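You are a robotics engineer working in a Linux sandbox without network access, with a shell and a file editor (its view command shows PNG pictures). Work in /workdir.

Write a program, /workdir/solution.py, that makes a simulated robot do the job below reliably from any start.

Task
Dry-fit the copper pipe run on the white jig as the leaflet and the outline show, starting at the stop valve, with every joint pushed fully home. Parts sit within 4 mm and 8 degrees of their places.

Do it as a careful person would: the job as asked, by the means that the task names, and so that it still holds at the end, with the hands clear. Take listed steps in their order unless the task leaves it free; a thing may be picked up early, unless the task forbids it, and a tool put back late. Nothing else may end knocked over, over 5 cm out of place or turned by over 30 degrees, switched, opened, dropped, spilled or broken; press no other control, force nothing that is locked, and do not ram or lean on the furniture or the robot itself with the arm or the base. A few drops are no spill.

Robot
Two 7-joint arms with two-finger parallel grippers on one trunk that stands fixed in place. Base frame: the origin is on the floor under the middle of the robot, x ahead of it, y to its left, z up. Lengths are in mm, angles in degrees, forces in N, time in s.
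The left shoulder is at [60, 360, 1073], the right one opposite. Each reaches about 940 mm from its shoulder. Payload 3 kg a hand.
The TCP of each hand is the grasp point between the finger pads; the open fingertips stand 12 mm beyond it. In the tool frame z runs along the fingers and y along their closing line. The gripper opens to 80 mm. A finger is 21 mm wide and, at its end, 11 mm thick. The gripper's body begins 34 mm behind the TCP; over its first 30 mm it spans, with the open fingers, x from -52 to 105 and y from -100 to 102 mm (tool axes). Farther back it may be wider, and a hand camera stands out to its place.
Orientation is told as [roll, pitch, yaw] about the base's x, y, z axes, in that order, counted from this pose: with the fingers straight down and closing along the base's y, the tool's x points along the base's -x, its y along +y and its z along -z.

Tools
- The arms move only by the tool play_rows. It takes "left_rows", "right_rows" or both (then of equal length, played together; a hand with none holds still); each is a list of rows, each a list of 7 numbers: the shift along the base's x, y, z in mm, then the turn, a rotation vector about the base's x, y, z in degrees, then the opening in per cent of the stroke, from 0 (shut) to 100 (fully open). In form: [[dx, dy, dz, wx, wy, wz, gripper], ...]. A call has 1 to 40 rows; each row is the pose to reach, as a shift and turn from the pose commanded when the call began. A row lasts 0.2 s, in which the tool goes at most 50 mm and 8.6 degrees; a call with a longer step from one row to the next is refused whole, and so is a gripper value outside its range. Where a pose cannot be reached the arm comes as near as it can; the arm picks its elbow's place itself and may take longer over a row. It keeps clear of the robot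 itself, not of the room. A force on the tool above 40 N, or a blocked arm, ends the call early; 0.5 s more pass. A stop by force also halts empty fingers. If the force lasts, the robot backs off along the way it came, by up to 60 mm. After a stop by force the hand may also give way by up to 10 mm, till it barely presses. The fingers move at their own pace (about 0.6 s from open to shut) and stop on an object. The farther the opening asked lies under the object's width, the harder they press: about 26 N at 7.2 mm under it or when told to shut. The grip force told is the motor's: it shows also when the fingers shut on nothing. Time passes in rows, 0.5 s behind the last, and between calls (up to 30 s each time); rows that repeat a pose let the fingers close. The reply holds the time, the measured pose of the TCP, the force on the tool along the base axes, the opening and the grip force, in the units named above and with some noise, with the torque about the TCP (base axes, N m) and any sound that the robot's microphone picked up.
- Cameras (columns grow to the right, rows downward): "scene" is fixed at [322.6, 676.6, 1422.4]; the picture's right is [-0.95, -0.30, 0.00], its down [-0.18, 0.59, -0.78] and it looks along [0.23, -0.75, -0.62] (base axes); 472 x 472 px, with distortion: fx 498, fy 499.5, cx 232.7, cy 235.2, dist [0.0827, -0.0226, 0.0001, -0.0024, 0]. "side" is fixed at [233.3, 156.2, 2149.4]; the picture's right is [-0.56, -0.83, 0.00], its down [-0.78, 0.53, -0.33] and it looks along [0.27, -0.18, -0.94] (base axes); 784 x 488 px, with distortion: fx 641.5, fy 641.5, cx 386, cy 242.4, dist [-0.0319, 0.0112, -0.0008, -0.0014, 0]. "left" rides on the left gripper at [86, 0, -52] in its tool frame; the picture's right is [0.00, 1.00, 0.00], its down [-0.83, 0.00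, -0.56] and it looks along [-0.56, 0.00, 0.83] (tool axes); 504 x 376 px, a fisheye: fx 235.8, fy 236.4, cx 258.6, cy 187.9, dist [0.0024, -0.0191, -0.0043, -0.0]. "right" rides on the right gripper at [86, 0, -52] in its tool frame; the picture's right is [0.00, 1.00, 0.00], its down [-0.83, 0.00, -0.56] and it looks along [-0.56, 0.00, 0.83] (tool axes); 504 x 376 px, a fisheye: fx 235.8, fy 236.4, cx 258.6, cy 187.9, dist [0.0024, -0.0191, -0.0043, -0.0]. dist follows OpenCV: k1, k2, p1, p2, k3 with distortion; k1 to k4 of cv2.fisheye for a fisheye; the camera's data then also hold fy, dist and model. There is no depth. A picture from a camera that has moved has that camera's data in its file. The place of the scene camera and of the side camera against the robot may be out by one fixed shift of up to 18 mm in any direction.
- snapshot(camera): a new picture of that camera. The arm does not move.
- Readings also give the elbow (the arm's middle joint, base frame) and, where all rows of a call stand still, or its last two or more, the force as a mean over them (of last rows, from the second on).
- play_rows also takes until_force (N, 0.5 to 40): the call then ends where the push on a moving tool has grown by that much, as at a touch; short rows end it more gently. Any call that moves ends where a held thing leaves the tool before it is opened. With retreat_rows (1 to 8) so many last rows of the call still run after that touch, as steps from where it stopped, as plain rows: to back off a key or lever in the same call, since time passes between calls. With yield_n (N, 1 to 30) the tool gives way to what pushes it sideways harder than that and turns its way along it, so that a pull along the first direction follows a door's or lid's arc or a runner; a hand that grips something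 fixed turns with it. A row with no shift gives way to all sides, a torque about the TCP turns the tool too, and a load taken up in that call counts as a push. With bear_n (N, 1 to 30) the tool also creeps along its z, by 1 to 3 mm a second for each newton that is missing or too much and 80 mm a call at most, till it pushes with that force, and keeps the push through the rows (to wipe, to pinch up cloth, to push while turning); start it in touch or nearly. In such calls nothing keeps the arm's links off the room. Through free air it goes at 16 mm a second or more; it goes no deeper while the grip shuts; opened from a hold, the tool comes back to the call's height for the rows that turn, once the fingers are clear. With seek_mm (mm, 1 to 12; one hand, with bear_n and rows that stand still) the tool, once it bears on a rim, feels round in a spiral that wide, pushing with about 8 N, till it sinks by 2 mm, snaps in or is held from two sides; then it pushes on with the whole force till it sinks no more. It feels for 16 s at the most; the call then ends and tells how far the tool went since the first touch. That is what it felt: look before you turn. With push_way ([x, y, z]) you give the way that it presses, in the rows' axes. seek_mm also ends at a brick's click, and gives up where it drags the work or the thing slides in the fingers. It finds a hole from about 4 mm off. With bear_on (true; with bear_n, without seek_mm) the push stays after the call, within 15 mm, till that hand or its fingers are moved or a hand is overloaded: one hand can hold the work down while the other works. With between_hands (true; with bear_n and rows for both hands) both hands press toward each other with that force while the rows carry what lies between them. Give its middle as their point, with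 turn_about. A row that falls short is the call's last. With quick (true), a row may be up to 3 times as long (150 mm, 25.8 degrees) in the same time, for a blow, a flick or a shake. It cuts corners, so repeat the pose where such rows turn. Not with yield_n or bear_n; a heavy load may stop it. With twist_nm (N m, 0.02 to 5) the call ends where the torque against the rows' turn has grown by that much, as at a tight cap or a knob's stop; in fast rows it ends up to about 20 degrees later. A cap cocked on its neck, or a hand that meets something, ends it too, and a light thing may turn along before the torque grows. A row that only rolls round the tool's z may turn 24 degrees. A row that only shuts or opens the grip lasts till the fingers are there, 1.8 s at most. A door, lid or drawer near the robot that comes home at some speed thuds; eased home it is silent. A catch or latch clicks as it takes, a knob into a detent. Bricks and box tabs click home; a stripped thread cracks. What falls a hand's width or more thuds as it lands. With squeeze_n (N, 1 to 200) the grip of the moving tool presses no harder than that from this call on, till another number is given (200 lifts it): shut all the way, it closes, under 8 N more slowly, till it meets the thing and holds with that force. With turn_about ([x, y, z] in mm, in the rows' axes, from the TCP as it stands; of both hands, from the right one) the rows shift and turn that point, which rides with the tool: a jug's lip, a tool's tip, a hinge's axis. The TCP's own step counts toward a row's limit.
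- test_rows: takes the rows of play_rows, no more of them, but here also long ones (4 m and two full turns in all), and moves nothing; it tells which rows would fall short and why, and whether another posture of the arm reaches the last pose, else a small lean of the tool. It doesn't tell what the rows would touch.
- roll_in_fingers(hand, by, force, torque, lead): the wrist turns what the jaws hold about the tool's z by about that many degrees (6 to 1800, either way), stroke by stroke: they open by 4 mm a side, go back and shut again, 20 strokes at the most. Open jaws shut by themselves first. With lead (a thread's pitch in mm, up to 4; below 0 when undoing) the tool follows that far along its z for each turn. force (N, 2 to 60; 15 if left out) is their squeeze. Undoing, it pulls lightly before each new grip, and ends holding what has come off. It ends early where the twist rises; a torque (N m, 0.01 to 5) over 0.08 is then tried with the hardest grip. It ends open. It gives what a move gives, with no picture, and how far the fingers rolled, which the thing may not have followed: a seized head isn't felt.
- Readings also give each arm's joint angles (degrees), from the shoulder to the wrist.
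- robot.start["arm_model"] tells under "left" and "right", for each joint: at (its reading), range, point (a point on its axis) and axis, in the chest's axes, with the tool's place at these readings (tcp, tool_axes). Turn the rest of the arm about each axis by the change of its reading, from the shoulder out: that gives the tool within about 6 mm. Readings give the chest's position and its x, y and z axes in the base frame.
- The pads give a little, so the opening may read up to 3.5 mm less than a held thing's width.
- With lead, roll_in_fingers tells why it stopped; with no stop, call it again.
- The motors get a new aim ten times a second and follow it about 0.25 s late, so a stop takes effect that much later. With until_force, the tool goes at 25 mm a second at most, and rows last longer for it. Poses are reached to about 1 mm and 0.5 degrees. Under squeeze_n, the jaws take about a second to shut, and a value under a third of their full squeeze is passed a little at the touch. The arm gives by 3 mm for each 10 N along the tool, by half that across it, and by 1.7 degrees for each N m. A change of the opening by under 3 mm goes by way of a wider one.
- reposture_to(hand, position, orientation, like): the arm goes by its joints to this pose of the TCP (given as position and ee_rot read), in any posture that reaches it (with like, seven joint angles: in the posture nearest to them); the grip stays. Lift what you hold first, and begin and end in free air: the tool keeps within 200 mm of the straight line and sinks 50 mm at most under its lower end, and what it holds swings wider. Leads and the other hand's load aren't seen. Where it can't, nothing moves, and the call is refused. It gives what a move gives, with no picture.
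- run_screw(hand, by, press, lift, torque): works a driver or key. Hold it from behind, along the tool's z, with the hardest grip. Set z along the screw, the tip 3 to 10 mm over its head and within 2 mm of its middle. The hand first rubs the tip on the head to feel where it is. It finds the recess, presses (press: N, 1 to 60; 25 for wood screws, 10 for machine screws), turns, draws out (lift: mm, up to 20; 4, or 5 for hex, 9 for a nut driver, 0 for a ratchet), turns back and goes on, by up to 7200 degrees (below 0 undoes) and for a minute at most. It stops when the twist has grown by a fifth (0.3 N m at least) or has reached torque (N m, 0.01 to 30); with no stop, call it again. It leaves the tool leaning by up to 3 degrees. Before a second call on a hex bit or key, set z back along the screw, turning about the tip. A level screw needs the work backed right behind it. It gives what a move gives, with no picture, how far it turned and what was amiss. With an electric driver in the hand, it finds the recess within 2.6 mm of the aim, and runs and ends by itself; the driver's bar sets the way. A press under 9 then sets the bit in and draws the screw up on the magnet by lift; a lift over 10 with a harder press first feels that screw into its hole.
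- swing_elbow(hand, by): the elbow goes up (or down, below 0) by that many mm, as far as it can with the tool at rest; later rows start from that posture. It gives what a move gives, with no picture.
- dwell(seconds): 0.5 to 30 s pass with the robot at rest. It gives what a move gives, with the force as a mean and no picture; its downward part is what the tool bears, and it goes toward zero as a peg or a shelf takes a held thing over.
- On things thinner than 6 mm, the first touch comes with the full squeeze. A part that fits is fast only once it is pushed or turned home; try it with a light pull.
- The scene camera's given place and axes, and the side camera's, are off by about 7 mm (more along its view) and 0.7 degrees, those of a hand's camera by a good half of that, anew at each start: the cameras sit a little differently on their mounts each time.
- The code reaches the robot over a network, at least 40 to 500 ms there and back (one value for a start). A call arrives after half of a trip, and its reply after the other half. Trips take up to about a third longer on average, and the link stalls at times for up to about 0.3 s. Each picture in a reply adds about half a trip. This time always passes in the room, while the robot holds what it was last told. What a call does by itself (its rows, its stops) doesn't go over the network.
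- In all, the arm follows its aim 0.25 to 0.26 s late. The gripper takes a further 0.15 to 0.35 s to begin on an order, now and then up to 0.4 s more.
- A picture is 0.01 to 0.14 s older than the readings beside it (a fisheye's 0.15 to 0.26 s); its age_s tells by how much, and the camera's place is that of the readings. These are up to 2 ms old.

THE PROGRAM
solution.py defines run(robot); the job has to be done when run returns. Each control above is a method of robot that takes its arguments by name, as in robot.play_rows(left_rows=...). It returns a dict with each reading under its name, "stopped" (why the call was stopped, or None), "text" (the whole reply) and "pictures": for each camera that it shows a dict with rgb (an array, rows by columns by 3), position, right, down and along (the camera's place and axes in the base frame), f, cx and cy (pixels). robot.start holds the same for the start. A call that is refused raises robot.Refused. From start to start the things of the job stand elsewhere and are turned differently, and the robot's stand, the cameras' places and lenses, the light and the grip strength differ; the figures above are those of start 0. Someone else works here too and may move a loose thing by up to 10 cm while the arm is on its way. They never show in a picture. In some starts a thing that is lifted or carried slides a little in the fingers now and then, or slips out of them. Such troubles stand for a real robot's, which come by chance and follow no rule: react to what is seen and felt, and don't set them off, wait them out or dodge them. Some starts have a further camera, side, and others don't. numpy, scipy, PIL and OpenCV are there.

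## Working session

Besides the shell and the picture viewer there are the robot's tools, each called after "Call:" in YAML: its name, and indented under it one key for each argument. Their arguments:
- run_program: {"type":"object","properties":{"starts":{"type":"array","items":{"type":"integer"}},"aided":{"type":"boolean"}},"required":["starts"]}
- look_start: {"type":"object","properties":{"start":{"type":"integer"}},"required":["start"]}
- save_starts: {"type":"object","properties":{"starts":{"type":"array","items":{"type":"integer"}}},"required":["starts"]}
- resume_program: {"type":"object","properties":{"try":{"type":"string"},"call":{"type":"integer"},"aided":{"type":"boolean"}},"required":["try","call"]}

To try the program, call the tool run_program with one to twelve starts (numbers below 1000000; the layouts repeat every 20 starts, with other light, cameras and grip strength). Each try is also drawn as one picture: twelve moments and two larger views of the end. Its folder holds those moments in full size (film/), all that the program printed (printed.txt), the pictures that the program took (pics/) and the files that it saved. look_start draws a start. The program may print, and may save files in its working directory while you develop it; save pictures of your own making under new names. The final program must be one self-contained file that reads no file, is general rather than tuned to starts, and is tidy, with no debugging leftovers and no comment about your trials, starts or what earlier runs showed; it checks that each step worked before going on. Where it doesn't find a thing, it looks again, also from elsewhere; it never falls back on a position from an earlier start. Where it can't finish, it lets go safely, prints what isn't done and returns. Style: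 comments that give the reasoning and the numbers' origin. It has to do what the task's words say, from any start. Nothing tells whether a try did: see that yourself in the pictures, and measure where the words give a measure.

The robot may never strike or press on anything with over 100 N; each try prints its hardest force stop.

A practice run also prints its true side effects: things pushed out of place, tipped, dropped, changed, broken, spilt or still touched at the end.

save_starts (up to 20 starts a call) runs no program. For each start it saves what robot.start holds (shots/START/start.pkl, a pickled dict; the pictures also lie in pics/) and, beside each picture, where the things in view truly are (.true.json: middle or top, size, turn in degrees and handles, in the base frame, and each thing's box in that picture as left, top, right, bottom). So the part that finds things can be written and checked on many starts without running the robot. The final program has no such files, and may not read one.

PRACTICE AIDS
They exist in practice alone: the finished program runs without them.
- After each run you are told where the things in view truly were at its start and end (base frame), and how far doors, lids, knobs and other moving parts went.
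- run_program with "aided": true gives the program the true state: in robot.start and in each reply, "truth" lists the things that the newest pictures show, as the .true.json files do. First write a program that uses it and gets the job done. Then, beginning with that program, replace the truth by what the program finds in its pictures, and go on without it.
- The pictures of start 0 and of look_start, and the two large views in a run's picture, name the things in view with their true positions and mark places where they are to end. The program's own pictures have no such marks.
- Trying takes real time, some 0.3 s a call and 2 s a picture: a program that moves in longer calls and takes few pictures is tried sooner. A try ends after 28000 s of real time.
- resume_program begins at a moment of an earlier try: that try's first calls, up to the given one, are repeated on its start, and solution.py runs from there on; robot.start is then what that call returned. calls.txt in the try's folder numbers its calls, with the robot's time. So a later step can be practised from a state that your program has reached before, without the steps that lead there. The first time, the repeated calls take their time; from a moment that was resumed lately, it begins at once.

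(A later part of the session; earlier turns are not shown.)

Call:
run_program:
  starts: [173,160,163,168,179,165]

```text
start 173: the program ran to its end; ended at 2581 s after 1534 calls; force stops 0; side effects: none; picture: runs/046_start173/film.png
truly, at the start (base frame, mm): medium copper pipe middle [628.0, -456.0, 765.0], turned -92.0 degrees; beaded copper tee middle [520.0, -335.0, 769.0], turned -92.0 degrees; medium copper pipe middle [632.0, -306.0, 765.0], turned -92.0 degrees; beaded copper tee middle [428.0, -351.0, 769.0], turned 24.0 degrees; short copper pipe middle [623.0, -606.0, 765.0], turned -92.0 degrees; beaded copper elbow middle [517.0, -434.0, 769.0], turned -92.0 degrees; long copper pipe middle [625.0, -556.0, 765.0], turned -92.0 degrees; copper stop end middle [513.0, -518.0, 769.0], turned -92.0 degrees; short copper pipe middle [631.0, -356.0, 765.0], turned -92.0 degrees; beaded copper elbow middle [429.0, -434.0, 770.0], turned 91.0 degrees; long copper pipe middle [629.0, -406.0, 765.0], turned -92.0 degrees; copper stop end middle [512.0, -584.0, 769.0], turned -92.0 degrees; short copper pipe middle [626.0, -506.0, 765.0], turned -92.0 degrees; brass tap adaptor middle [439.0, -516.0, 768.0], turned -92.0 degrees; thread cap middle [431.0, -582.0, 767.0], turned -92.0 degrees; copper kit board middle [540.0, -453.0, 750.0], turned -92.0 degrees
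truly, at the end (base frame, mm): medium copper pipe middle [562.0, -50.0, 767.0], turned -2.0 degrees; beaded copper tee middle [554.0, 11.0, 767.0], turned 90.0 degrees; medium copper pipe middle [562.0, 72.0, 766.0], turned 1.0 degrees; beaded copper tee middle [570.0, -112.0, 767.0], turned -90.0 degrees; short copper pipe middle [511.0, -215.0, 766.0], turned -90.0 degrees; beaded copper elbow middle [654.0, -102.0, 767.0], turned 91.0 degrees; long copper pipe middle [663.0, -40.0, 766.0], turned -1.0 degrees; copper stop end middle [441.0, 11.0, 766.0], turned 90.0 degrees; short copper pipe middle [561.0, -163.0, 766.0], turned 1.0 degrees; beaded copper elbow middle [553.0, -205.0, 766.0], turned 91.0 degrees; long copper pipe middle [492.0, 11.0, 766.0], turned 90.0 degrees; copper stop end middle [664.0, 12.0, 766.0], turned -2.0 degrees; short copper pipe middle [612.0, -112.0, 766.0], turned -90.0 degrees; brass tap adaptor middle [471.0, -215.0, 766.0], turned 89.0 degrees; thread cap middle [454.0, -215.0, 765.0], turned -90.0 degrees
Step 5: the tee isn't where it was.
Step 6: the left arm didn't get there: stopped in row 1 (left hand): the held thing left the tool; the commanded pose is now the measured one.
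The run is fitted and checked.

start 160: the program ran to its end; ended at 2624 s after 1600 calls; force stops 0; side effects: none; picture: runs/046_start160/film.png
truly, at the start (base frame, mm): medium copper pipe middle [726.0, -328.0, 765.0], turned -90.0 degrees; beaded copper tee middle [615.0, -210.0, 769.0], turned -90.0 degrees; medium copper pipe middle [726.0, -178.0, 765.0], turned -90.0 degrees; beaded copper tee middle [510.0, -200.0, 769.0], turned -90.0 degrees; short copper pipe middle [726.0, -478.0, 765.0], turned -90.0 degrees; beaded copper elbow middle [615.0, -309.0, 769.0], turned -90.0 degrees; long copper pipe middle [726.0, -428.0, 765.0], turned -90.0 degrees; copper stop end middle [614.0, -394.0, 769.0], turned -90.0 degrees; short copper pipe middle [726.0, -228.0, 765.0], turned -90.0 degrees; beaded copper elbow middle [532.0, -309.0, 769.0], turned -90.0 degrees; long copper pipe middle [726.0, -278.0, 765.0], turned -90.0 degrees; copper stop end middle [613.0, -460.0, 769.0], turned -90.0 degrees; short copper pipe middle [726.0, -378.0, 765.0], turned -90.0 degrees; brass tap adaptor middle [539.0, -394.0, 768.0], turned -90.0 degrees; thread cap middle [533.0, -460.0, 767.0], turned -90.0 degrees; copper kit board middle [638.0, -328.0, 750.0], turned -90.0 degrees
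truly, at the end (base frame, mm): medium copper pipe middle [662.0, 100.0, 767.0], turned -2.0 degrees; beaded copper tee middle [669.0, 38.0, 767.0], turned -91.0 degrees; medium copper pipe middle [662.0, 222.0, 766.0], turned 1.0 degrees; beaded copper tee middle [654.0, 161.0, 767.0], turned 90.0 degrees; short copper pipe middle [611.0, -65.0, 766.0], turned 90.0 degrees; beaded copper elbow middle [753.0, 47.0, 767.0], turned 91.0 degrees; long copper pipe middle [763.0, 110.0, 766.0], turned -1.0 degrees; copper stop end middle [542.0, 160.0, 766.0], turned 90.0 degrees; short copper pipe middle [661.0, -13.0, 766.0], turned -178.0 degrees; beaded copper elbow middle [653.0, -55.0, 767.0], turned 92.0 degrees; long copper pipe middle [592.0, 161.0, 766.0], turned 90.0 degrees; copper stop end middle [764.0, 162.0, 766.0], turned -3.0 degrees; short copper pipe middle [711.0, 38.0, 766.0], turned -90.0 degrees; brass tap adaptor middle [571.0, -65.0, 766.0], turned 89.0 degrees; thread cap middle [555.0, -65.0, 765.0], turned -91.0 degrees
The adaptor has slid by 3 mm in the fingers.
The run is fitted and checked.

start 163: the program ran to its end; ended at 2530 s after 1528 calls; force stops 0; side effects: none; picture: runs/046_start163/film.png
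truly, at the start (base frame, mm): medium copper pipe middle [632.0, -449.0, 765.0], turned -85.0 degrees; beaded copper tee middle [511.0, -371.0, 769.0], turned 170.0 degrees; medium copper pipe middle [619.0, -300.0, 765.0], turned -85.0 degrees; beaded copper tee middle [429.0, -348.0, 769.0], turned -85.0 degrees; short copper pipe middle [645.0, -599.0, 765.0], turned -85.0 degrees; beaded copper elbow middle [520.0, -440.0, 769.0], turned -85.0 degrees; long copper pipe middle [641.0, -549.0, 765.0], turned -85.0 degrees; copper stop end middle [526.0, -525.0, 769.0], turned -85.0 degrees; short copper pipe middle [624.0, -350.0, 765.0], turned -85.0 degrees; beaded copper elbow middle [438.0, -447.0, 769.0], turned -85.0 degrees; long copper pipe middle [628.0, -399.0, 765.0], turned -85.0 degrees; copper stop end middle [532.0, -590.0, 769.0], turned -85.0 degrees; short copper pipe middle [637.0, -499.0, 765.0], turned -85.0 degrees; brass tap adaptor middle [453.0, -531.0, 768.0], turned -85.0 degrees; thread cap middle [452.0, -597.0, 767.0], turned -85.0 degrees; copper kit board middle [545.0, -457.0, 750.0], turned -85.0 degrees
truly, at the end (base frame, mm): medium copper pipe middle [562.0, -50.0, 767.0], turned -2.0 degrees; beaded copper tee middle [570.0, -112.0, 767.0], turned -91.0 degrees; medium copper pipe middle [562.0, 72.0, 766.0], turned 1.0 degrees; beaded copper tee middle [554.0, 11.0, 767.0], turned 90.0 degrees; short copper pipe middle [510.0, -215.0, 767.0], turned 90.0 degrees; beaded copper elbow middle [553.0, -206.0, 766.0], turned 91.0 degrees; long copper pipe middle [663.0, -40.0, 767.0], turned -1.0 degrees; copper stop end middle [441.0, 11.0, 766.0], turned 90.0 degrees; short copper pipe middle [561.0, -163.0, 767.0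], turned -178.0 degrees; beaded copper elbow middle [653.0, -103.0, 767.0], turned 91.0 degrees; long copper pipe middle [492.0, 11.0, 766.0], turned 90.0 degrees; copper stop end middle [664.0, 13.0, 766.0], turned -2.0 degrees; short copper pipe middle [611.0, -112.0, 766.0], turned -90.0 degrees; brass tap adaptor middle [470.0, -215.0, 766.0], turned 90.0 degrees; thread cap middle [454.0, -215.0, 765.0], turned -90.0 degrees
The run is fitted and checked.

start 168: the program ran to its end; ended at 3166 s after 1497 calls; force stops 0; side effects: none; picture: runs/046_start168/film.png
truly, at the start (base frame, mm): medium copper pipe middle [769.0, -391.0, 765.0], turned -89.0 degrees; beaded copper tee middle [655.0, -275.0, 769.0], turned -89.0 degrees; medium copper pipe middle [765.0, -241.0, 765.0], turned -89.0 degrees; beaded copper tee middle [571.0, -253.0, 769.0], turned 95.0 degrees; short copper pipe middle [773.0, -541.0, 765.0], turned -89.0 degrees; beaded copper elbow middle [652.0, -360.0, 769.0], turned -145.0 degrees; long copper pipe middle [771.0, -491.0, 765.0], turned -89.0 degrees; copper stop end middle [658.0, -459.0, 769.0], turned -89.0 degrees; short copper pipe middle [767.0, -291.0, 765.0], turned -89.0 degrees; beaded copper elbow middle [575.0, -376.0, 769.0], turned -89.0 degrees; long copper pipe middle [768.0, -341.0, 765.0], turned -89.0 degrees; copper stop end middle [660.0, -525.0, 769.0], turned -89.0 degrees; short copper pipe middle [770.0, -441.0, 765.0], turned -89.0 degrees; brass tap adaptor middle [584.0, -461.0, 768.0], turned -89.0 degrees; thread cap middle [579.0, -527.0, 767.0], turned -89.0 degrees; copper kit board middle [681.0, -393.0, 750.0], turned -89.0 degrees
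truly, at the end (base frame, mm): medium copper pipe middle [713.0, 0.0, 766.0], turned -1.0 degrees; beaded copper tee middle [721.0, -61.0, 767.0], turned -91.0 degrees; medium copper pipe middle [712.0, 122.0, 766.0], turned 1.0 degrees; beaded copper tee middle [704.0, 61.0, 767.0], turned 91.0 degrees; short copper pipe middle [661.0, -165.0, 766.0], turned 90.0 degrees; beaded copper elbow middle [703.0, -155.0, 767.0], turned 92.0 degrees; long copper pipe middle [814.0, 10.0, 766.0], turned -180.0 degrees; copper stop end middle [592.0, 61.0, 766.0], turned 90.0 degrees; short copper pipe middle [712.0, -113.0, 766.0], turned 0.0 degrees; beaded copper elbow middle [805.0, -52.0, 767.0], turned 90.0 degrees; long copper pipe middle [642.0, 61.0, 766.0], turned 90.0 degrees; copper stop end middle [814.0, 61.0, 767.0], turned 0.0 degrees; short copper pipe middle [763.0, -61.0, 766.0], turned -90.0 degrees; brass tap adaptor middle [621.0, -165.0, 766.0], turned 91.0 degrees; thread cap middle [606.0, -165.0, 766.0], turned -93.0 degrees
Step 6: the right arm didn't get there: stopped in row 13 (right hand): the held thing left the tool; the commanded pose is now the measured one.
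Step 7: the elbow isn't where it was.
The run is fitted and checked.

start 179: the program ran to its end; ended at 2755 s after 1428 calls; force stops 0; side effects: none; picture: runs/046_start179/film.png
truly, at the start (base frame, mm): medium copper pipe middle [791.0, -330.0, 765.0], turned -93.0 degrees; beaded copper tee middle [702.0, -187.0, 769.0], turned 109.0 degrees; medium copper pipe middle [800.0, -180.0, 765.0], turned -93.0 degrees; beaded copper tee middle [605.0, -201.0, 769.0], turned -93.0 degrees; short copper pipe middle [783.0, -479.0, 765.0], turned -93.0 degrees; beaded copper elbow middle [682.0, -305.0, 769.0], turned -93.0 degrees; long copper pipe middle [786.0, -430.0, 765.0], turned -93.0 degrees; copper stop end middle [676.0, -389.0, 769.0], turned -93.0 degrees; short copper pipe middle [797.0, -230.0, 765.0], turned -93.0 degrees; beaded copper elbow middle [601.0, -284.0, 770.0], turned 129.0 degrees; long copper pipe middle [794.0, -280.0, 765.0], turned -93.0 degrees; copper stop end middle [672.0, -455.0, 769.0], turned -93.0 degrees; short copper pipe middle [789.0, -380.0, 765.0], turned -93.0 degrees; brass tap adaptor middle [602.0, -385.0, 768.0], turned -93.0 degrees; thread cap middle [591.0, -450.0, 767.0], turned -93.0 degrees; copper kit board middle [704.0, -325.0, 750.0], turned -93.0 degrees
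truly, at the end (base frame, mm): medium copper pipe middle [712.0, 100.0, 767.0], turned -2.0 degrees; beaded copper tee middle [704.0, 161.0, 767.0], turned 90.0 degrees; medium copper pipe middle [712.0, 222.0, 766.0], turned 1.0 degrees; beaded copper tee middle [719.0, 38.0, 767.0], turned -91.0 degrees; short copper pipe middle [783.0, -479.0, 765.0], turned -93.0 degrees; beaded copper elbow middle [583.0, -128.0, 759.0], turned 157.0 degrees; long copper pipe middle [786.0, -430.0, 765.0], turned -93.0 degrees; copper stop end middle [591.0, 162.0, 766.0], turned 89.0 degrees; short copper pipe middle [711.0, -13.0, 767.0], turned 2.0 degrees; beaded copper elbow middle [703.0, -55.0, 766.0], turned 91.0 degrees; long copper pipe middle [642.0, 161.0, 766.0], turned -90.0 degrees; copper stop end middle [672.0, -455.0, 769.0], turned -93.0 degrees; short copper pipe middle [761.0, 38.0, 766.0], turned 90.0 degrees; brass tap adaptor middle [602.0, -385.0, 768.0], turned -93.0 degrees; thread cap middle [591.0, -450.0, 767.0], turned -93.0 degrees
Step 10: the right arm didn't get there: stopped in row 1 (right hand): the held thing left the tool; the commanded pose is now the measured one.
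Step 11: the right arm didn't get there: stopped in row 13 (right hand): the held thing left the tool; the commanded pose is now the measured one.
Step 11: the elbow isn't where it was.
Step 11: the elbow isn't where it was.
Step 11: the elbow isn't where it was.
Step 11: the elbow isn't where it was.
Step 11: the elbow isn't where it was.
Stopped: no elbow is to be seen.
Not done: step 11 (elbow), 12 (long pipe), 13 (stop end), 14 (short pipe), 15 (adaptor), 16 (thread cap)

start 165: the program ran to its end; ended at 3492 s after 1816 calls; force stops 0; side effects: none; picture: runs/046_start165/film.png
truly, at the start (base frame, mm): medium copper pipe middle [653.0, -311.0, 765.0], turned -87.0 degrees; beaded copper tee middle [535.0, -200.0, 769.0], turned -87.0 degrees; medium copper pipe middle [644.0, -161.0, 765.0], turned -87.0 degrees; beaded copper tee middle [453.0, -205.0, 769.0], turned -87.0 degrees; short copper pipe middle [662.0, -461.0, 765.0], turned -87.0 degrees; beaded copper elbow middle [541.0, -299.0, 769.0], turned -87.0 degrees; long copper pipe middle [659.0, -411.0, 765.0], turned -87.0 degrees; copper stop end middle [545.0, -384.0, 769.0], turned -87.0 degrees; short copper pipe middle [647.0, -211.0, 765.0], turned -87.0 degrees; beaded copper elbow middle [458.0, -304.0, 769.0], turned -87.0 degrees; long copper pipe middle [650.0, -261.0, 765.0], turned -87.0 degrees; copper stop end middle [549.0, -450.0, 769.0], turned -87.0 degrees; short copper pipe middle [656.0, -361.0, 765.0], turned -87.0 degrees; brass tap adaptor middle [471.0, -388.0, 768.0], turned -87.0 degrees; thread cap middle [468.0, -454.0, 767.0], turned -87.0 degrees; pipe run leaflet middle [850.0, -43.0, 873.0], turned -87.0 degrees
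truly, at the end (base frame, mm): medium copper pipe middle [563.0, 100.0, 766.0], turned -1.0 degrees; beaded copper tee middle [571.0, 39.0, 767.0], turned -91.0 degrees; medium copper pipe middle [562.0, 222.0, 766.0], turned 1.0 degrees; beaded copper tee middle [554.0, 161.0, 767.0], turned 91.0 degrees; short copper pipe middle [511.0, -65.0, 767.0], turned 90.0 degrees; beaded copper elbow middle [654.0, 47.0, 767.0], turned -179.0 degrees; long copper pipe middle [664.0, 109.0, 766.0], turned -1.0 degrees; copper stop end middle [442.0, 161.0, 766.0], turned 90.0 degrees; short copper pipe middle [561.0, -13.0, 766.0], turned -179.0 degrees; beaded copper elbow middle [553.0, -55.0, 767.0], turned 92.0 degrees; long copper pipe middle [492.0, 161.0, 766.0], turned 90.0 degrees; copper stop end middle [665.0, 161.0, 766.0], turned 0.0 degrees; short copper pipe middle [612.0, 38.0, 766.0], turned -91.0 degrees; brass tap adaptor middle [471.0, -65.0, 766.0], turned 90.0 degrees; thread cap middle [455.0, -65.0, 765.0], turned -90.0 degrees
Step 2: the right arm didn't get there: stopped in row 3 (right hand): the held thing left the tool; the commanded pose is now the measured one.
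Step 5: the right arm didn't get there: stopped in row 3 (right hand): the held thing left the tool; the commanded pose is now the measured one.
Step 10: the short pipe has left the fingers.
Step 11: the right arm didn't get there: stopped in row 17 (right hand): the held thing left the tool; the commanded pose is now the measured one.
Step 11: the fingers met something beside the elbow.
Step 11: the fingers met something beside the elbow.
The run is fitted and checked.
```

```bash
cd /workdir; ls; ls runs | tail -8; tail -60 runs/046_start179/trace.txt | cut -c1-220; wc -l src/*
```

```text
dev
ed.py
mk.sh
pics
pr.sh
runs
shots
solution.py
src
src_bak1
src_bak2
src_bak3
src_bak4
src_bak5
src_bak6
src_bak7
src_bak8
start0
trace.txt
truth_tab.py
v
044_start153
045_start153
046_start160
046_start163
046_start165
046_start168
046_start173
046_start179
1890s take_stock [4] 14 v 108 thre(591,-449,-5) adap(602,-384,176) long(786,-430,176) shor(782,-480,176) stop(671,-453,-91)
1903s take_stock [0] 14 v 109 thre(591,-449,-5) adap(602,-384,176) long(786,-430,176) shor(782,-480,176) stop(671,-453,-91)
1940s take_stock [0] 14 v 110 thre(591,-449,-5) adap(602,-384,176) long(786,-430,176) shor(782,-480,176) stop(671,-453,-91)
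1955s take_stock [2] 14 v 111 long(786,-430,176) shor(782,-480,176) thre(591,-449,-5) adap(602,-384,176) stop(671,-455,174)
1966s take_stock [0] 15 v 112 long(786,-430,176) shor(782,-480,176) thre(591,-449,-5) adap(602,-384,176) stop(671,-455,174) elbo(560,-125,-102)
   measured 0.39 0.39
1978s PRINT Step 11: the elbow isn't where it was.
1987s take_stock [0] 14 v 115 long(786,-430,176) shor(782,-480,176) thre(591,-449,-5) adap(602,-384,176) stop(671,-455,174)
   seen 10 0.93 gap -0.72 [-1.5 -0.8 -0.0 0.0 0.0 -0.6] # 340
2005s take_stock [2] 14 v 117 long(786,-430,176) shor(782,-480,176) stop(671,-455,174) thre(591,-449,-5) adap(602,-384,176)
2016s take_stock [0] 14 v 118 long(786,-430,176) shor(782,-480,176) stop(671,-455,174) thre(591,-449,-5) adap(602,-384,176)
2024s take_stock [0] 14 v 119 long(786,-430,176) shor(782,-480,176) stop(671,-455,174) thre(591,-449,-5) adap(602,-384,176)
2033s take_stock [0] 14 v 120 long(786,-430,176) shor(782,-480,176) stop(671,-455,174) thre(591,-449,-5) adap(602,-384,176)
2042s take_stock [2] 14 v 121 long(786,-430,176) shor(782,-480,176) thre(591,-449,-5) stop(672,-454,-178) adap(602,-384,176)
2088s take_stock [4] 14 v 122 thre(591,-449,-5) adap(602,-384,176) shor(782,-480,176) long(786,-430,176) stop(672,-454,-178)
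2102s take_stock [0] 14 v 123 thre(591,-449,-5) adap(602,-384,176) shor(782,-480,176) long(786,-430,176) stop(672,-454,-178)
2134s take_stock [0] 14 v 124 thre(591,-449,-5) adap(602,-384,176) shor(782,-480,176) long(786,-430,176) stop(672,-454,-178)
2150s take_stock [2] 14 v 125 shor(782,-480,176) long(786,-430,176) stop(672,-454,-178) thre(591,-449,-5) adap(602,-384,176)
2160s take_stock [0] 15 v 126 shor(782,-480,176) long(786,-430,176) stop(672,-454,-178) thre(591,-449,-5) adap(602,-384,176) elbo(574,-129,-18)
   measured 0.33 0.33
2175s PRINT Step 11: the elbow isn't where it was.
2184s take_stock [0] 14 v 129 shor(782,-480,176) long(786,-430,176) stop(672,-454,-178) thre(591,-449,-5) adap(602,-384,176)
   seen 10 1.00 gap -0.88 [-1.6 -0.6 -0.0 0.0 0.1 -0.8] # 361
2203s take_stock [2] 14 v 131 shor(782,-480,176) long(786,-430,176) stop(672,-454,-178) thre(591,-449,-5) adap(602,-384,176)
2214s take_stock [0] 14 v 132 shor(782,-480,176) long(786,-430,176) stop(672,-454,-178) thre(591,-449,-5) adap(602,-384,176)
2222s take_stock [0] 14 v 133 shor(782,-480,176) long(786,-430,176) stop(672,-454,-178) thre(591,-449,-5) adap(602,-384,176)
2233s take_stock [0] 14 v 134 shor(782,-480,176) long(786,-430,176) stop(672,-454,-178) thre(591,-449,-5) adap(602,-384,176)
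2244s take_stock [2] 14 v 135 shor(782,-480,176) long(786,-430,176) thre(591,-449,-5) stop(672,-454,-178) adap(602,-384,176)
2287s take_stock [4] 14 v 136 thre(591,-449,-5) adap(602,-384,176) long(786,-430,176) shor(782,-480,176) stop(672,-454,-178)
2300s take_stock [0] 14 v 137 thre(591,-449,-5) adap(602,-384,176) long(786,-430,176) shor(782,-480,176) stop(672,-454,-178)
2336s take_stock [0] 14 v 138 thre(591,-449,-5) adap(602,-384,176) long(786,-430,176) shor(782,-480,176) stop(672,-454,-178)
2351s take_stock [2] 14 v 139 long(786,-430,176) shor(782,-480,176) adap(602,-384,176) thre(591,-449,-5) stop(671,-455,174)
2361s take_stock [0] 14 v 140 long(786,-430,176) shor(782,-480,176) adap(602,-384,176) thre(591,-449,-5) stop(671,-455,174)
2368s take_stock [0] 14 v 141 long(786,-430,176) shor(782,-480,176) adap(602,-384,176) thre(591,-449,-5) stop(671,-455,174)
2376s take_stock [0] 14 v 142 long(786,-430,176) shor(782,-480,176) adap(602,-384,176) thre(591,-449,-5) stop(671,-455,174)
2387s take_stock [2] 14 v 143 long(786,-430,176) shor(782,-480,176) thre(591,-449,-5) stop(671,-455,174) adap(602,-384,176)
2433s take_stock [3] 14 v 144 thre(591,-449,-5) adap(602,-384,176) shor(782,-480,176) long(786,-430,176) stop(670,-454,-14)
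2443s take_stock [0] 15 v 145 thre(591,-449,-5) adap(602,-384,176) shor(782,-480,176) long(786,-430,176) stop(670,-454,-14) elbo(603,-138,175)
   measured 0.34 0.34
2458s PRINT Step 11: the elbow isn't where it was.
2468s take_stock [0] 14 v 148 thre(591,-449,-5) adap(602,-384,176) shor(782,-480,176) long(786,-430,176) stop(670,-454,-14)
   seen 10 0.89 gap -1.28 [-3.1 -0.4 -0.0 -0.0 0.1 -0.8] # 382
2488s take_stock [5] 14 v 150 long(786,-430,176) shor(782,-480,176) thre(591,-449,-5) stop(670,-454,-14) adap(602,-384,176)
2504s take_stock [0] 14 v 151 long(786,-430,176) shor(782,-480,176) thre(591,-449,-5) stop(670,-454,-14) adap(602,-384,176)
2526s take_stock [0] 14 v 152 long(786,-430,176) shor(782,-480,176) thre(591,-449,-5) stop(670,-454,-14) adap(602,-384,176)
2535s take_stock [0] 14 v 153 long(786,-430,176) shor(782,-480,176) thre(591,-449,-5) stop(670,-454,-14) adap(602,-384,176)
2543s take_stock [2] 14 v 154 long(786,-430,176) shor(782,-480,176) thre(591,-449,-5) stop(671,-454,87) adap(602,-384,176)
2552s take_stock [4] 14 v 155 thre(591,-449,-5) adap(602,-384,176) long(786,-430,176) shor(782,-480,176) stop(672,-454,91)
2566s take_stock [0] 14 v 156 thre(591,-449,-5) adap(602,-384,176) long(786,-430,176) shor(782,-480,176) stop(672,-454,91)
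2600s take_stock [0] 14 v 157 thre(591,-449,-5) adap(602,-384,176) long(786,-430,176) shor(782,-480,176) stop(672,-454,91)
2616s take_stock [3] 14 v 158 long(786,-430,176) shor(782,-480,176) thre(591,-449,-5) stop(672,-455,173) adap(602,-384,176)
2627s take_stock [0] 14 v 159 long(786,-430,176) shor(782,-480,176) thre(591,-449,-5) stop(672,-455,173) adap(602,-384,176)
2633s take_stock [0] 14 v 160 long(786,-430,176) shor(782,-480,176) thre(591,-449,-5) stop(672,-455,173) adap(602,-384,176)
2642s take_stock [0] 14 v 161 long(786,-430,176) shor(782,-480,176) thre(591,-449,-5) stop(672,-455,173) adap(602,-384,176)
2653s take_stock [2] 14 v 162 long(786,-430,176) shor(782,-480,176) thre(591,-449,-5) stop(671,-453,-87) adap(602,-384,176)
2699s take_stock [3] 14 v 163 thre(591,-449,-5) adap(602,-384,176) shor(782,-480,176) long(786,-430,176) stop(669,-455,-18)
2710s take_stock [0] 14 v 164 thre(591,-449,-5) adap(602,-384,176) shor(782,-480,176) long(786,-430,176) stop(669,-455,-18)
2740s take_stock [0] 14 v 165 thre(591,-449,-5) adap(602,-384,176) shor(782,-480,176) long(786,-430,176) stop(669,-455,-18)
2740s PRINT Stopped: no elbow is to be seen.
2755s PRINT Not done: step 11 (elbow), 12 (long pipe), 13 (stop end), 14 (short pipe), 15 (adaptor), 16 (thread cap)
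   121 src/a_head.py
   135 src/b_parts.py
   309 src/c_see.py
   185 src/d_jig.py
   266 src/e_arm.py
   227 src/f_site.py
    80 src/g_plan.py
   896 src/h_job.py
   105 src/z_dbg.py
  2324 total
```

```bash
cd /workdir; cat src/f_site.py; cat dev/dbg.py
```

```text
# ------------------------------------------------------------------ what is where

CORNERS = np.array(list(itertools.product((0, 1), repeat=3)))
# Rise, roll and pitch of a part that has come to lie on a rail, a saddle or another part.
TIPPED = [(5, 0, 0), (14, 0, 0), *((rise, *turn) for rise, a in ((4, 10), (10, 22))
                                   for turn in ((a, 0), (-a, 0), (0, a), (0, -a)))]


class Part:
    def __init__(self, kind, T):
        self.kind, self.T = kind, T
        self.relays = 0         # how often it was laid down for a new grip

    def pieces(self):
        return [carry(self.T, p) for p in self.kind.pieces]

    def middle(self):
        return carry(self.T, self.kind.middle)

    def points(self, scale=1):
        """Some points on it, spread out from its middle by that factor."""
        return self.middle() + scale * (carry(self.T, self.kind.cloud[::5]) - self.middle())


def grid(low, high, step=3):
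    axes = [np.linspace(a, b, int((b - a) / step) + 2) for a, b in zip(low, high)]
    return np.stack(np.meshgrid(*axes), -1).reshape(-1, 3)


class Site:
    """The work place as last seen: jig, kit board, wall, leaflet and parts."""

    def __init__(self, jig):
        self.jig = jig
        self.boards = [(jig, *PLATE)]   # frame on its top, low and high corner
        self.walls = [NEAREST_WALL]
        self.loose, self.placed = [], {}
        self.misses = []                # tool poses where a grasp or a move failed, each with a radius
        self.ghosts = []                # parts that a closer look didn't bear out
        self.valve = [carry(jig, piece) for piece in VALVE]
        self.valve_socket = carry(jig @ level(0, 0, AXIS, 90), lathe([(88, AXIS), (120, AXIS)]))
        saddle = np.vstack([grid((-3, 12, 0), (3, 16, 15)), grid((-3, -16, 0), (3, -12, 15))])
        self.fixed = np.vstack([carry(jig @ level(x, y, 0, a), saddle) for x, y, a in SADDLES]
                               + [carry(jig, grid(p[0], p[-1], 7)) for p in VALVE])

    def parts(self):
        return [*self.loose, *self.placed.values()]

    def missing(self):
        """How many parts of each kind are not accounted for."""
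        return Counter(step.kind for step in STEPS.values()) - Counter(p.kind for p in self.parts())

    def kit(self):
        """The kit board's corners, if it is known, a little wider for parts on its edge."""
        return [carry(frame, box((*(low - 10), 0), (*(high + 10), 0)))
                for frame, low, high in self.boards[1:]]

    def add_rails(self):
        """Round parts come between two rails, 32 mm long and 6 mm high, which stay behind.

        The rails all run as the pipes lie. They sit up to 7 mm off the part's middle, a pipe's
        toward the middle of the board. One mm more in height covers the calibration's error.
        """
        ways = [p.T[:3, 0] for p in self.loose if p.kind.is_pipe]
        way = max(ways, key=lambda w: sum(abs(w @ other) for other in ways), default=self.jig[:3, 0])
        for part in (p for p in self.loose if p.kind.is_round):
            frame = level(*part.T[:2, 3], self.ground(part.T[:3, 3]), heading(way))
            inward = np.sign(carry(inv(frame), self.boards[-1][0][:3, 3])[0])
            ends = sorted((23 * inward, -(11 if part.kind.is_pipe else 23) * inward))
            rails = [grid((ends[0], y, 7), (ends[1], y + 5, 7)) for y in (12, -17)]
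            self.fixed = np.vstack([self.fixed, carry(frame, np.vstack(rails))])

    def ground(self, points):
        height = np.full(np.shape(points)[:-1], self.jig[2, 3] - TABLE_TO_JIG)
        for frame, low, high in self.boards:
            xy = carry(inv(frame), points)[..., :2]
            height[((xy > low) & (xy < high)).all(-1)] = frame[2, 3]
        return height

    def lay(self, kind, xy, yaw, dip=None):
        """The pose of a part that lies at xy; on flat ground, unless its dip is given."""
        tilt = pose(turn=(0, kind.dips[0] if dip is None else dip, 0))
        rest = -carry(tilt, np.vstack(kind.pieces))[:, 2].min()
        return level(*xy, self.ground(np.r_[xy, 0]) + rest, yaw) @ tilt

    def stand(self, kind, xy):
        """The two poses of a small part that has fallen and stands on end at xy."""
        return [pose((*xy, self.ground(np.r_[xy, 0]) + kind.nose), (0, a, 0)) for a in (90, -90)]

    def drawn(self, number):
        """The place of a step's part on the outline."""
        step = STEPS[number]
        return self.jig @ level(step.x, step.y, AXIS, step.yaw)

    def saddle(self, number):
        """The middle of the saddle that a step's part lies in; None if it isn't a pipe."""
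        step = STEPS[number]
        x, y, _ = min(SADDLES, key=lambda s: np.hypot(s[0] - step.x, s[1] - step.y))
        return carry(self.jig, (x, y, AXIS)) if step.kind.is_pipe else None

    def way(self, number):
        """The direction in which a step's part is pushed home."""
        return (self.jig @ level(0, 0, 0, STEPS[number].push))[:3, 0]

    def astray(self, number, point):
        """How far a placed part has carried the point from where the outline has it."""
        if number not in self.placed:
            return np.zeros(3)      # the valve is fixed
        return (carry(self.placed[number].T @ inv(self.drawn(number)), point) - point) * (1, 1, 0)

    def goal(self, number):
        """Where a step's part is at home, in line with the part that it joins."""
        step, drawn = STEPS[number], self.drawn(number)
        mouth = drawn[:3, 3] + self.way(number) * (step.kind.nose - step.kind.depth)
        return shifted(drawn, self.astray(step.joins, mouth))

    def from_relay(self, part):
        return norm(part.middle() - carry(self.jig, (*RELAY, 0)))

    def strays(self, number):
        """The loose parts that have come to lie on the jig where a step's part has to go."""
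        lane = carry(shifted(self.goal(number), -12 * self.way(number)), STEPS[number].kind.cloud)
        return [p for p in self.loose if self.from_relay(p) > 55 and p.T[2, 3] > self.jig[2, 3] + 5
                and cKDTree(lane).query(p.points())[0].min() < 25]

    def others(self, part):
        """The pieces of all coloured things near the part."""
        near = [p for p in self.parts() if p is not part and norm(p.middle() - part.middle()) < 190]
        return [piece for p in near for piece in p.pieces()] + [self.valve_socket]

    def obstacles(self, but=()):
        """Points on everything but those parts, each with the room (4th column) to leave to it."""
        clouds = [(self.fixed, .8)] + [(carry(p.T, p.kind.cloud), room) for parts, room in
                                       ((self.placed.values(), 1), (self.loose, 2.5))
                                       for p in parts if p not in but]
        return np.vstack([np.c_[points, np.full(len(points), room)] for points, room in clouds])

    def clearance(self, T, gap, obstacles, slack=0):
        """The least spare room round the hand at T, with that slack; below 0 it would be too close."""
        boxes = hand_boxes(gap)
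        corners = carry(T, boxes[:, CORNERS, range(3)].reshape(-1, 3))
        room = [(corners[:, 2] - self.ground(corners)).min() - 1.2]
        room += [((corners - point) @ normal).min() - 6 for point, normal, end in self.walls
                 if T[1, 3] > end - 130]
        if min(room) + slack >= 0:
            near = obstacles[(abs(obstacles[:, :2] - T[:2, 3]) < 130).all(1)]
            local = carry(inv(T), near[:, :3])[:, None]
            beyond = np.maximum(boxes[:, 0] - local, local - boxes[:, 1])
            apart = norm(np.maximum(beyond, 0), axis=2) + np.minimum(beyond.max(2), 0)  # < 0 inside
            room.append((apart.min(1) - near[:, 3]).min(initial=50))
        return min(room) + slack

    def cost(self, arm, T, gaps, obstacles, slack=0):
        """How unwelcome it is for that arm to stand at T, with the fingers at each of the gaps.

        None if it can't. slack is how many mm of the margins may be used up.
        """
        strain = arm.strain(T, slack)
        # The wrist's housing and the forearm's end reach about 100 mm from the wrist's centre.
        # A hand that leans far twists the forearm, which then bulges out farther.
        bulge = 120 - 4 * slack + 3 * max(0, lean(T) - 35)
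        if strain is None or any((arm.wrist(T)[0] - w.point) @ w.normal < bulge for w in self.walls):
            return None
        room = np.inf
        for gap in gaps:
            room = min(room, self.clearance(T, min(gap, 80), obstacles, slack))
            if room < 0:
                return None
        missed = sum(norm(T[:3, 3] - M[:3, 3]) < near and norm(turn_between(T, M)) < 15
                     for M, near in self.misses)
        return strain + .5 / (1 + room) + 2 * missed

    def inland(self, point):
        """The nearest place where a hand may turn freely, clear of wall, leaflet and valve."""
        point = np.array(point)
        for wall in [Wall(carry(self.jig, (0, 130, 0)), -self.jig[:3, 1]), *self.walls]:
            away = unit(wall.normal * (1, 1, 0))
            point += away * max(0, 140 - (point - wall.point) @ away)
        return point


def resting_pose(site, part, views):
    """What a loose part really is and how it rests, by close views; and that fit's quality."""
    kind, others = part.kind, site.others(part)

    def merit(found):   # the outline of a small round part is much the same end for end
        mouth = np.clip(.1 * hollowness(views, kind, found[0]), -.2, .2) if kind.is_small else 0
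        return found[1] * filling(views[0], kind, found[0]) ** .5 + mouth

    def flat(T, yaw=0, slide=0):
        dip = min(kind.dips, key=lambda d: abs(np.sin(np.radians(d)) + T[2, 0]))
        return site.lay(kind, carry(T, (slide, 0, 0))[:2], heading(T[:3, 0]) + yaw, dip)

    def slid(T, rise=2):
        return fit(kind, T, views, others, levelled(T), (10, 10, rise, .1, .1, 20), 7)

    def free(T):
        return fit(kind, T, views, others, T @ pose(kind.middle), lying(kind, 3), 5)

    starts = [flat(part.T, yaw) for yaw in (range(0, 360, 45) if kind.is_small else (0, -7, 7))]
    starts += [flat(part.T, 0, slide) for slide in (-9, 9) if kind.is_pipe]
    T, quality = max(map(slid, starts), key=merit)
    starts = [T] + [shifted(T, rise * UP) @ pose(turn=(roll, pitch, 0))
                    for rise, roll, pitch in TIPPED if quality < .65 and not (roll and kind.is_round)]
    tipped, better = free(max(map(free, starts), key=lambda found: found[1])[0])
    if len(kind.dips) > 1:      # the free fit tells which of them it has
        T, quality = slid(flat(tipped))
    # A tee's or an elbow's tilt is seen to 3 degrees. A round part counts as tipped, or as
    # lying on something, only if that fits clearly better.
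    if (better > quality + .08 or abs(flat(T)[2, 3] - T[2, 3]) > 3
            or not kind.is_round and norm(turn_between(flat(tipped), tipped)) > 5):
        T, quality = tipped, better
    else:
        T, _ = fit(kind, flat(T), views, others, flat(T), (3, 3, .1, .1, .1, 5), 2)
    if kind.is_small:   # standing on end it looks much the same, but shows no mouth at its side
        doubt = .06 * max(hollowness(views, kind, T), .5)
        T, quality = max([(T, quality), *(slid(S, .5) for S in site.stand(kind, T[:2, 3]))],
                         key=lambda found: found[1] - doubt * on_end(found[0]))
    # From afar, a gleam can hide a pipe's end or a tee's third socket.
    rivals = [(other, *fit(other, T @ move, views, others, T, lying(other, 1), 4))
              for other, move in lookalikes(kind)]
    note("measured", quality, better)
    kind, T, quality = max([(kind, T, quality), *(r for r in rivals if r[2] > .5)],
                           key=lambda r: r[2] * sum(filling(view, *r[:2]) for view in views))
    return Part(kind, T), quality


import numpy as np, cv2
from PIL import Image
def overlay(S,view,kind,T,others=(),size=300,extra=True):
    pts,uv,n=S.outline(view,[S.carry(T,p) for p in kind.pieces],others)
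    al=view.project(S.carry(T,kind.cloud)); lo,hi=al.min(0),al.max(0); c=(lo+hi)/2; h=max(hi-lo)/2*1.15+8; k=size/2/h
    M=np.array([[k,0,size/2-k*c[0]],[0,k,size/2-k*c[1]]])
    im=cv2.warpAffine(np.ascontiguousarray(view.data['rgb']),M,(size,size),flags=cv2.INTER_CUBIC)
    for p in uv@M[:,:2].T+M[:,2]: cv2.circle(im,(int(p[0]*16),int(p[1]*16)),10,(0,255,255),-1,cv2.LINE_AA,4)
    if not extra: return im
    m=cv2.warpAffine(view.share(kind.colour),M,(size,size))
    return np.vstack([im,np.repeat((m*255).astype(np.uint8)[...,None],3,2)])
def sheet(ims,n,path='v/a.png'):
    ims=list(ims)+[np.zeros_like(ims[0])]*(-len(ims)%n)
    Image.fromarray(np.vstack([np.hstack(ims[i:i+n]) for i in range(0,len(ims),n)])).save(path)
def show(S,T):
    from scipy.spatial.transform import Rotation
    return np.r_[T[:3,3],Rotation.from_matrix(T[:3,:3]).as_euler('xyz',degrees=True)].round(2).tolist()
import pickle,glob
def load(S,n):
    d=sorted(glob.glob(f'runs/{n}*'))[-1]; V,L=pickle.load(open(d+'/log.pkl','rb'))
    class Lazy(dict):
        def __missing__(s,i): s[i]=S.View(*V[i][0],**V[i][1]); return s[i]
    return Lazy(),L
def kinds(S): return {k.name:k for k in (S.SHORT,S.MEDIUM,S.LONG,S.TEE,S.ELBOW,S.STOP_END,S.ADAPTOR,S.CAP)}
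```

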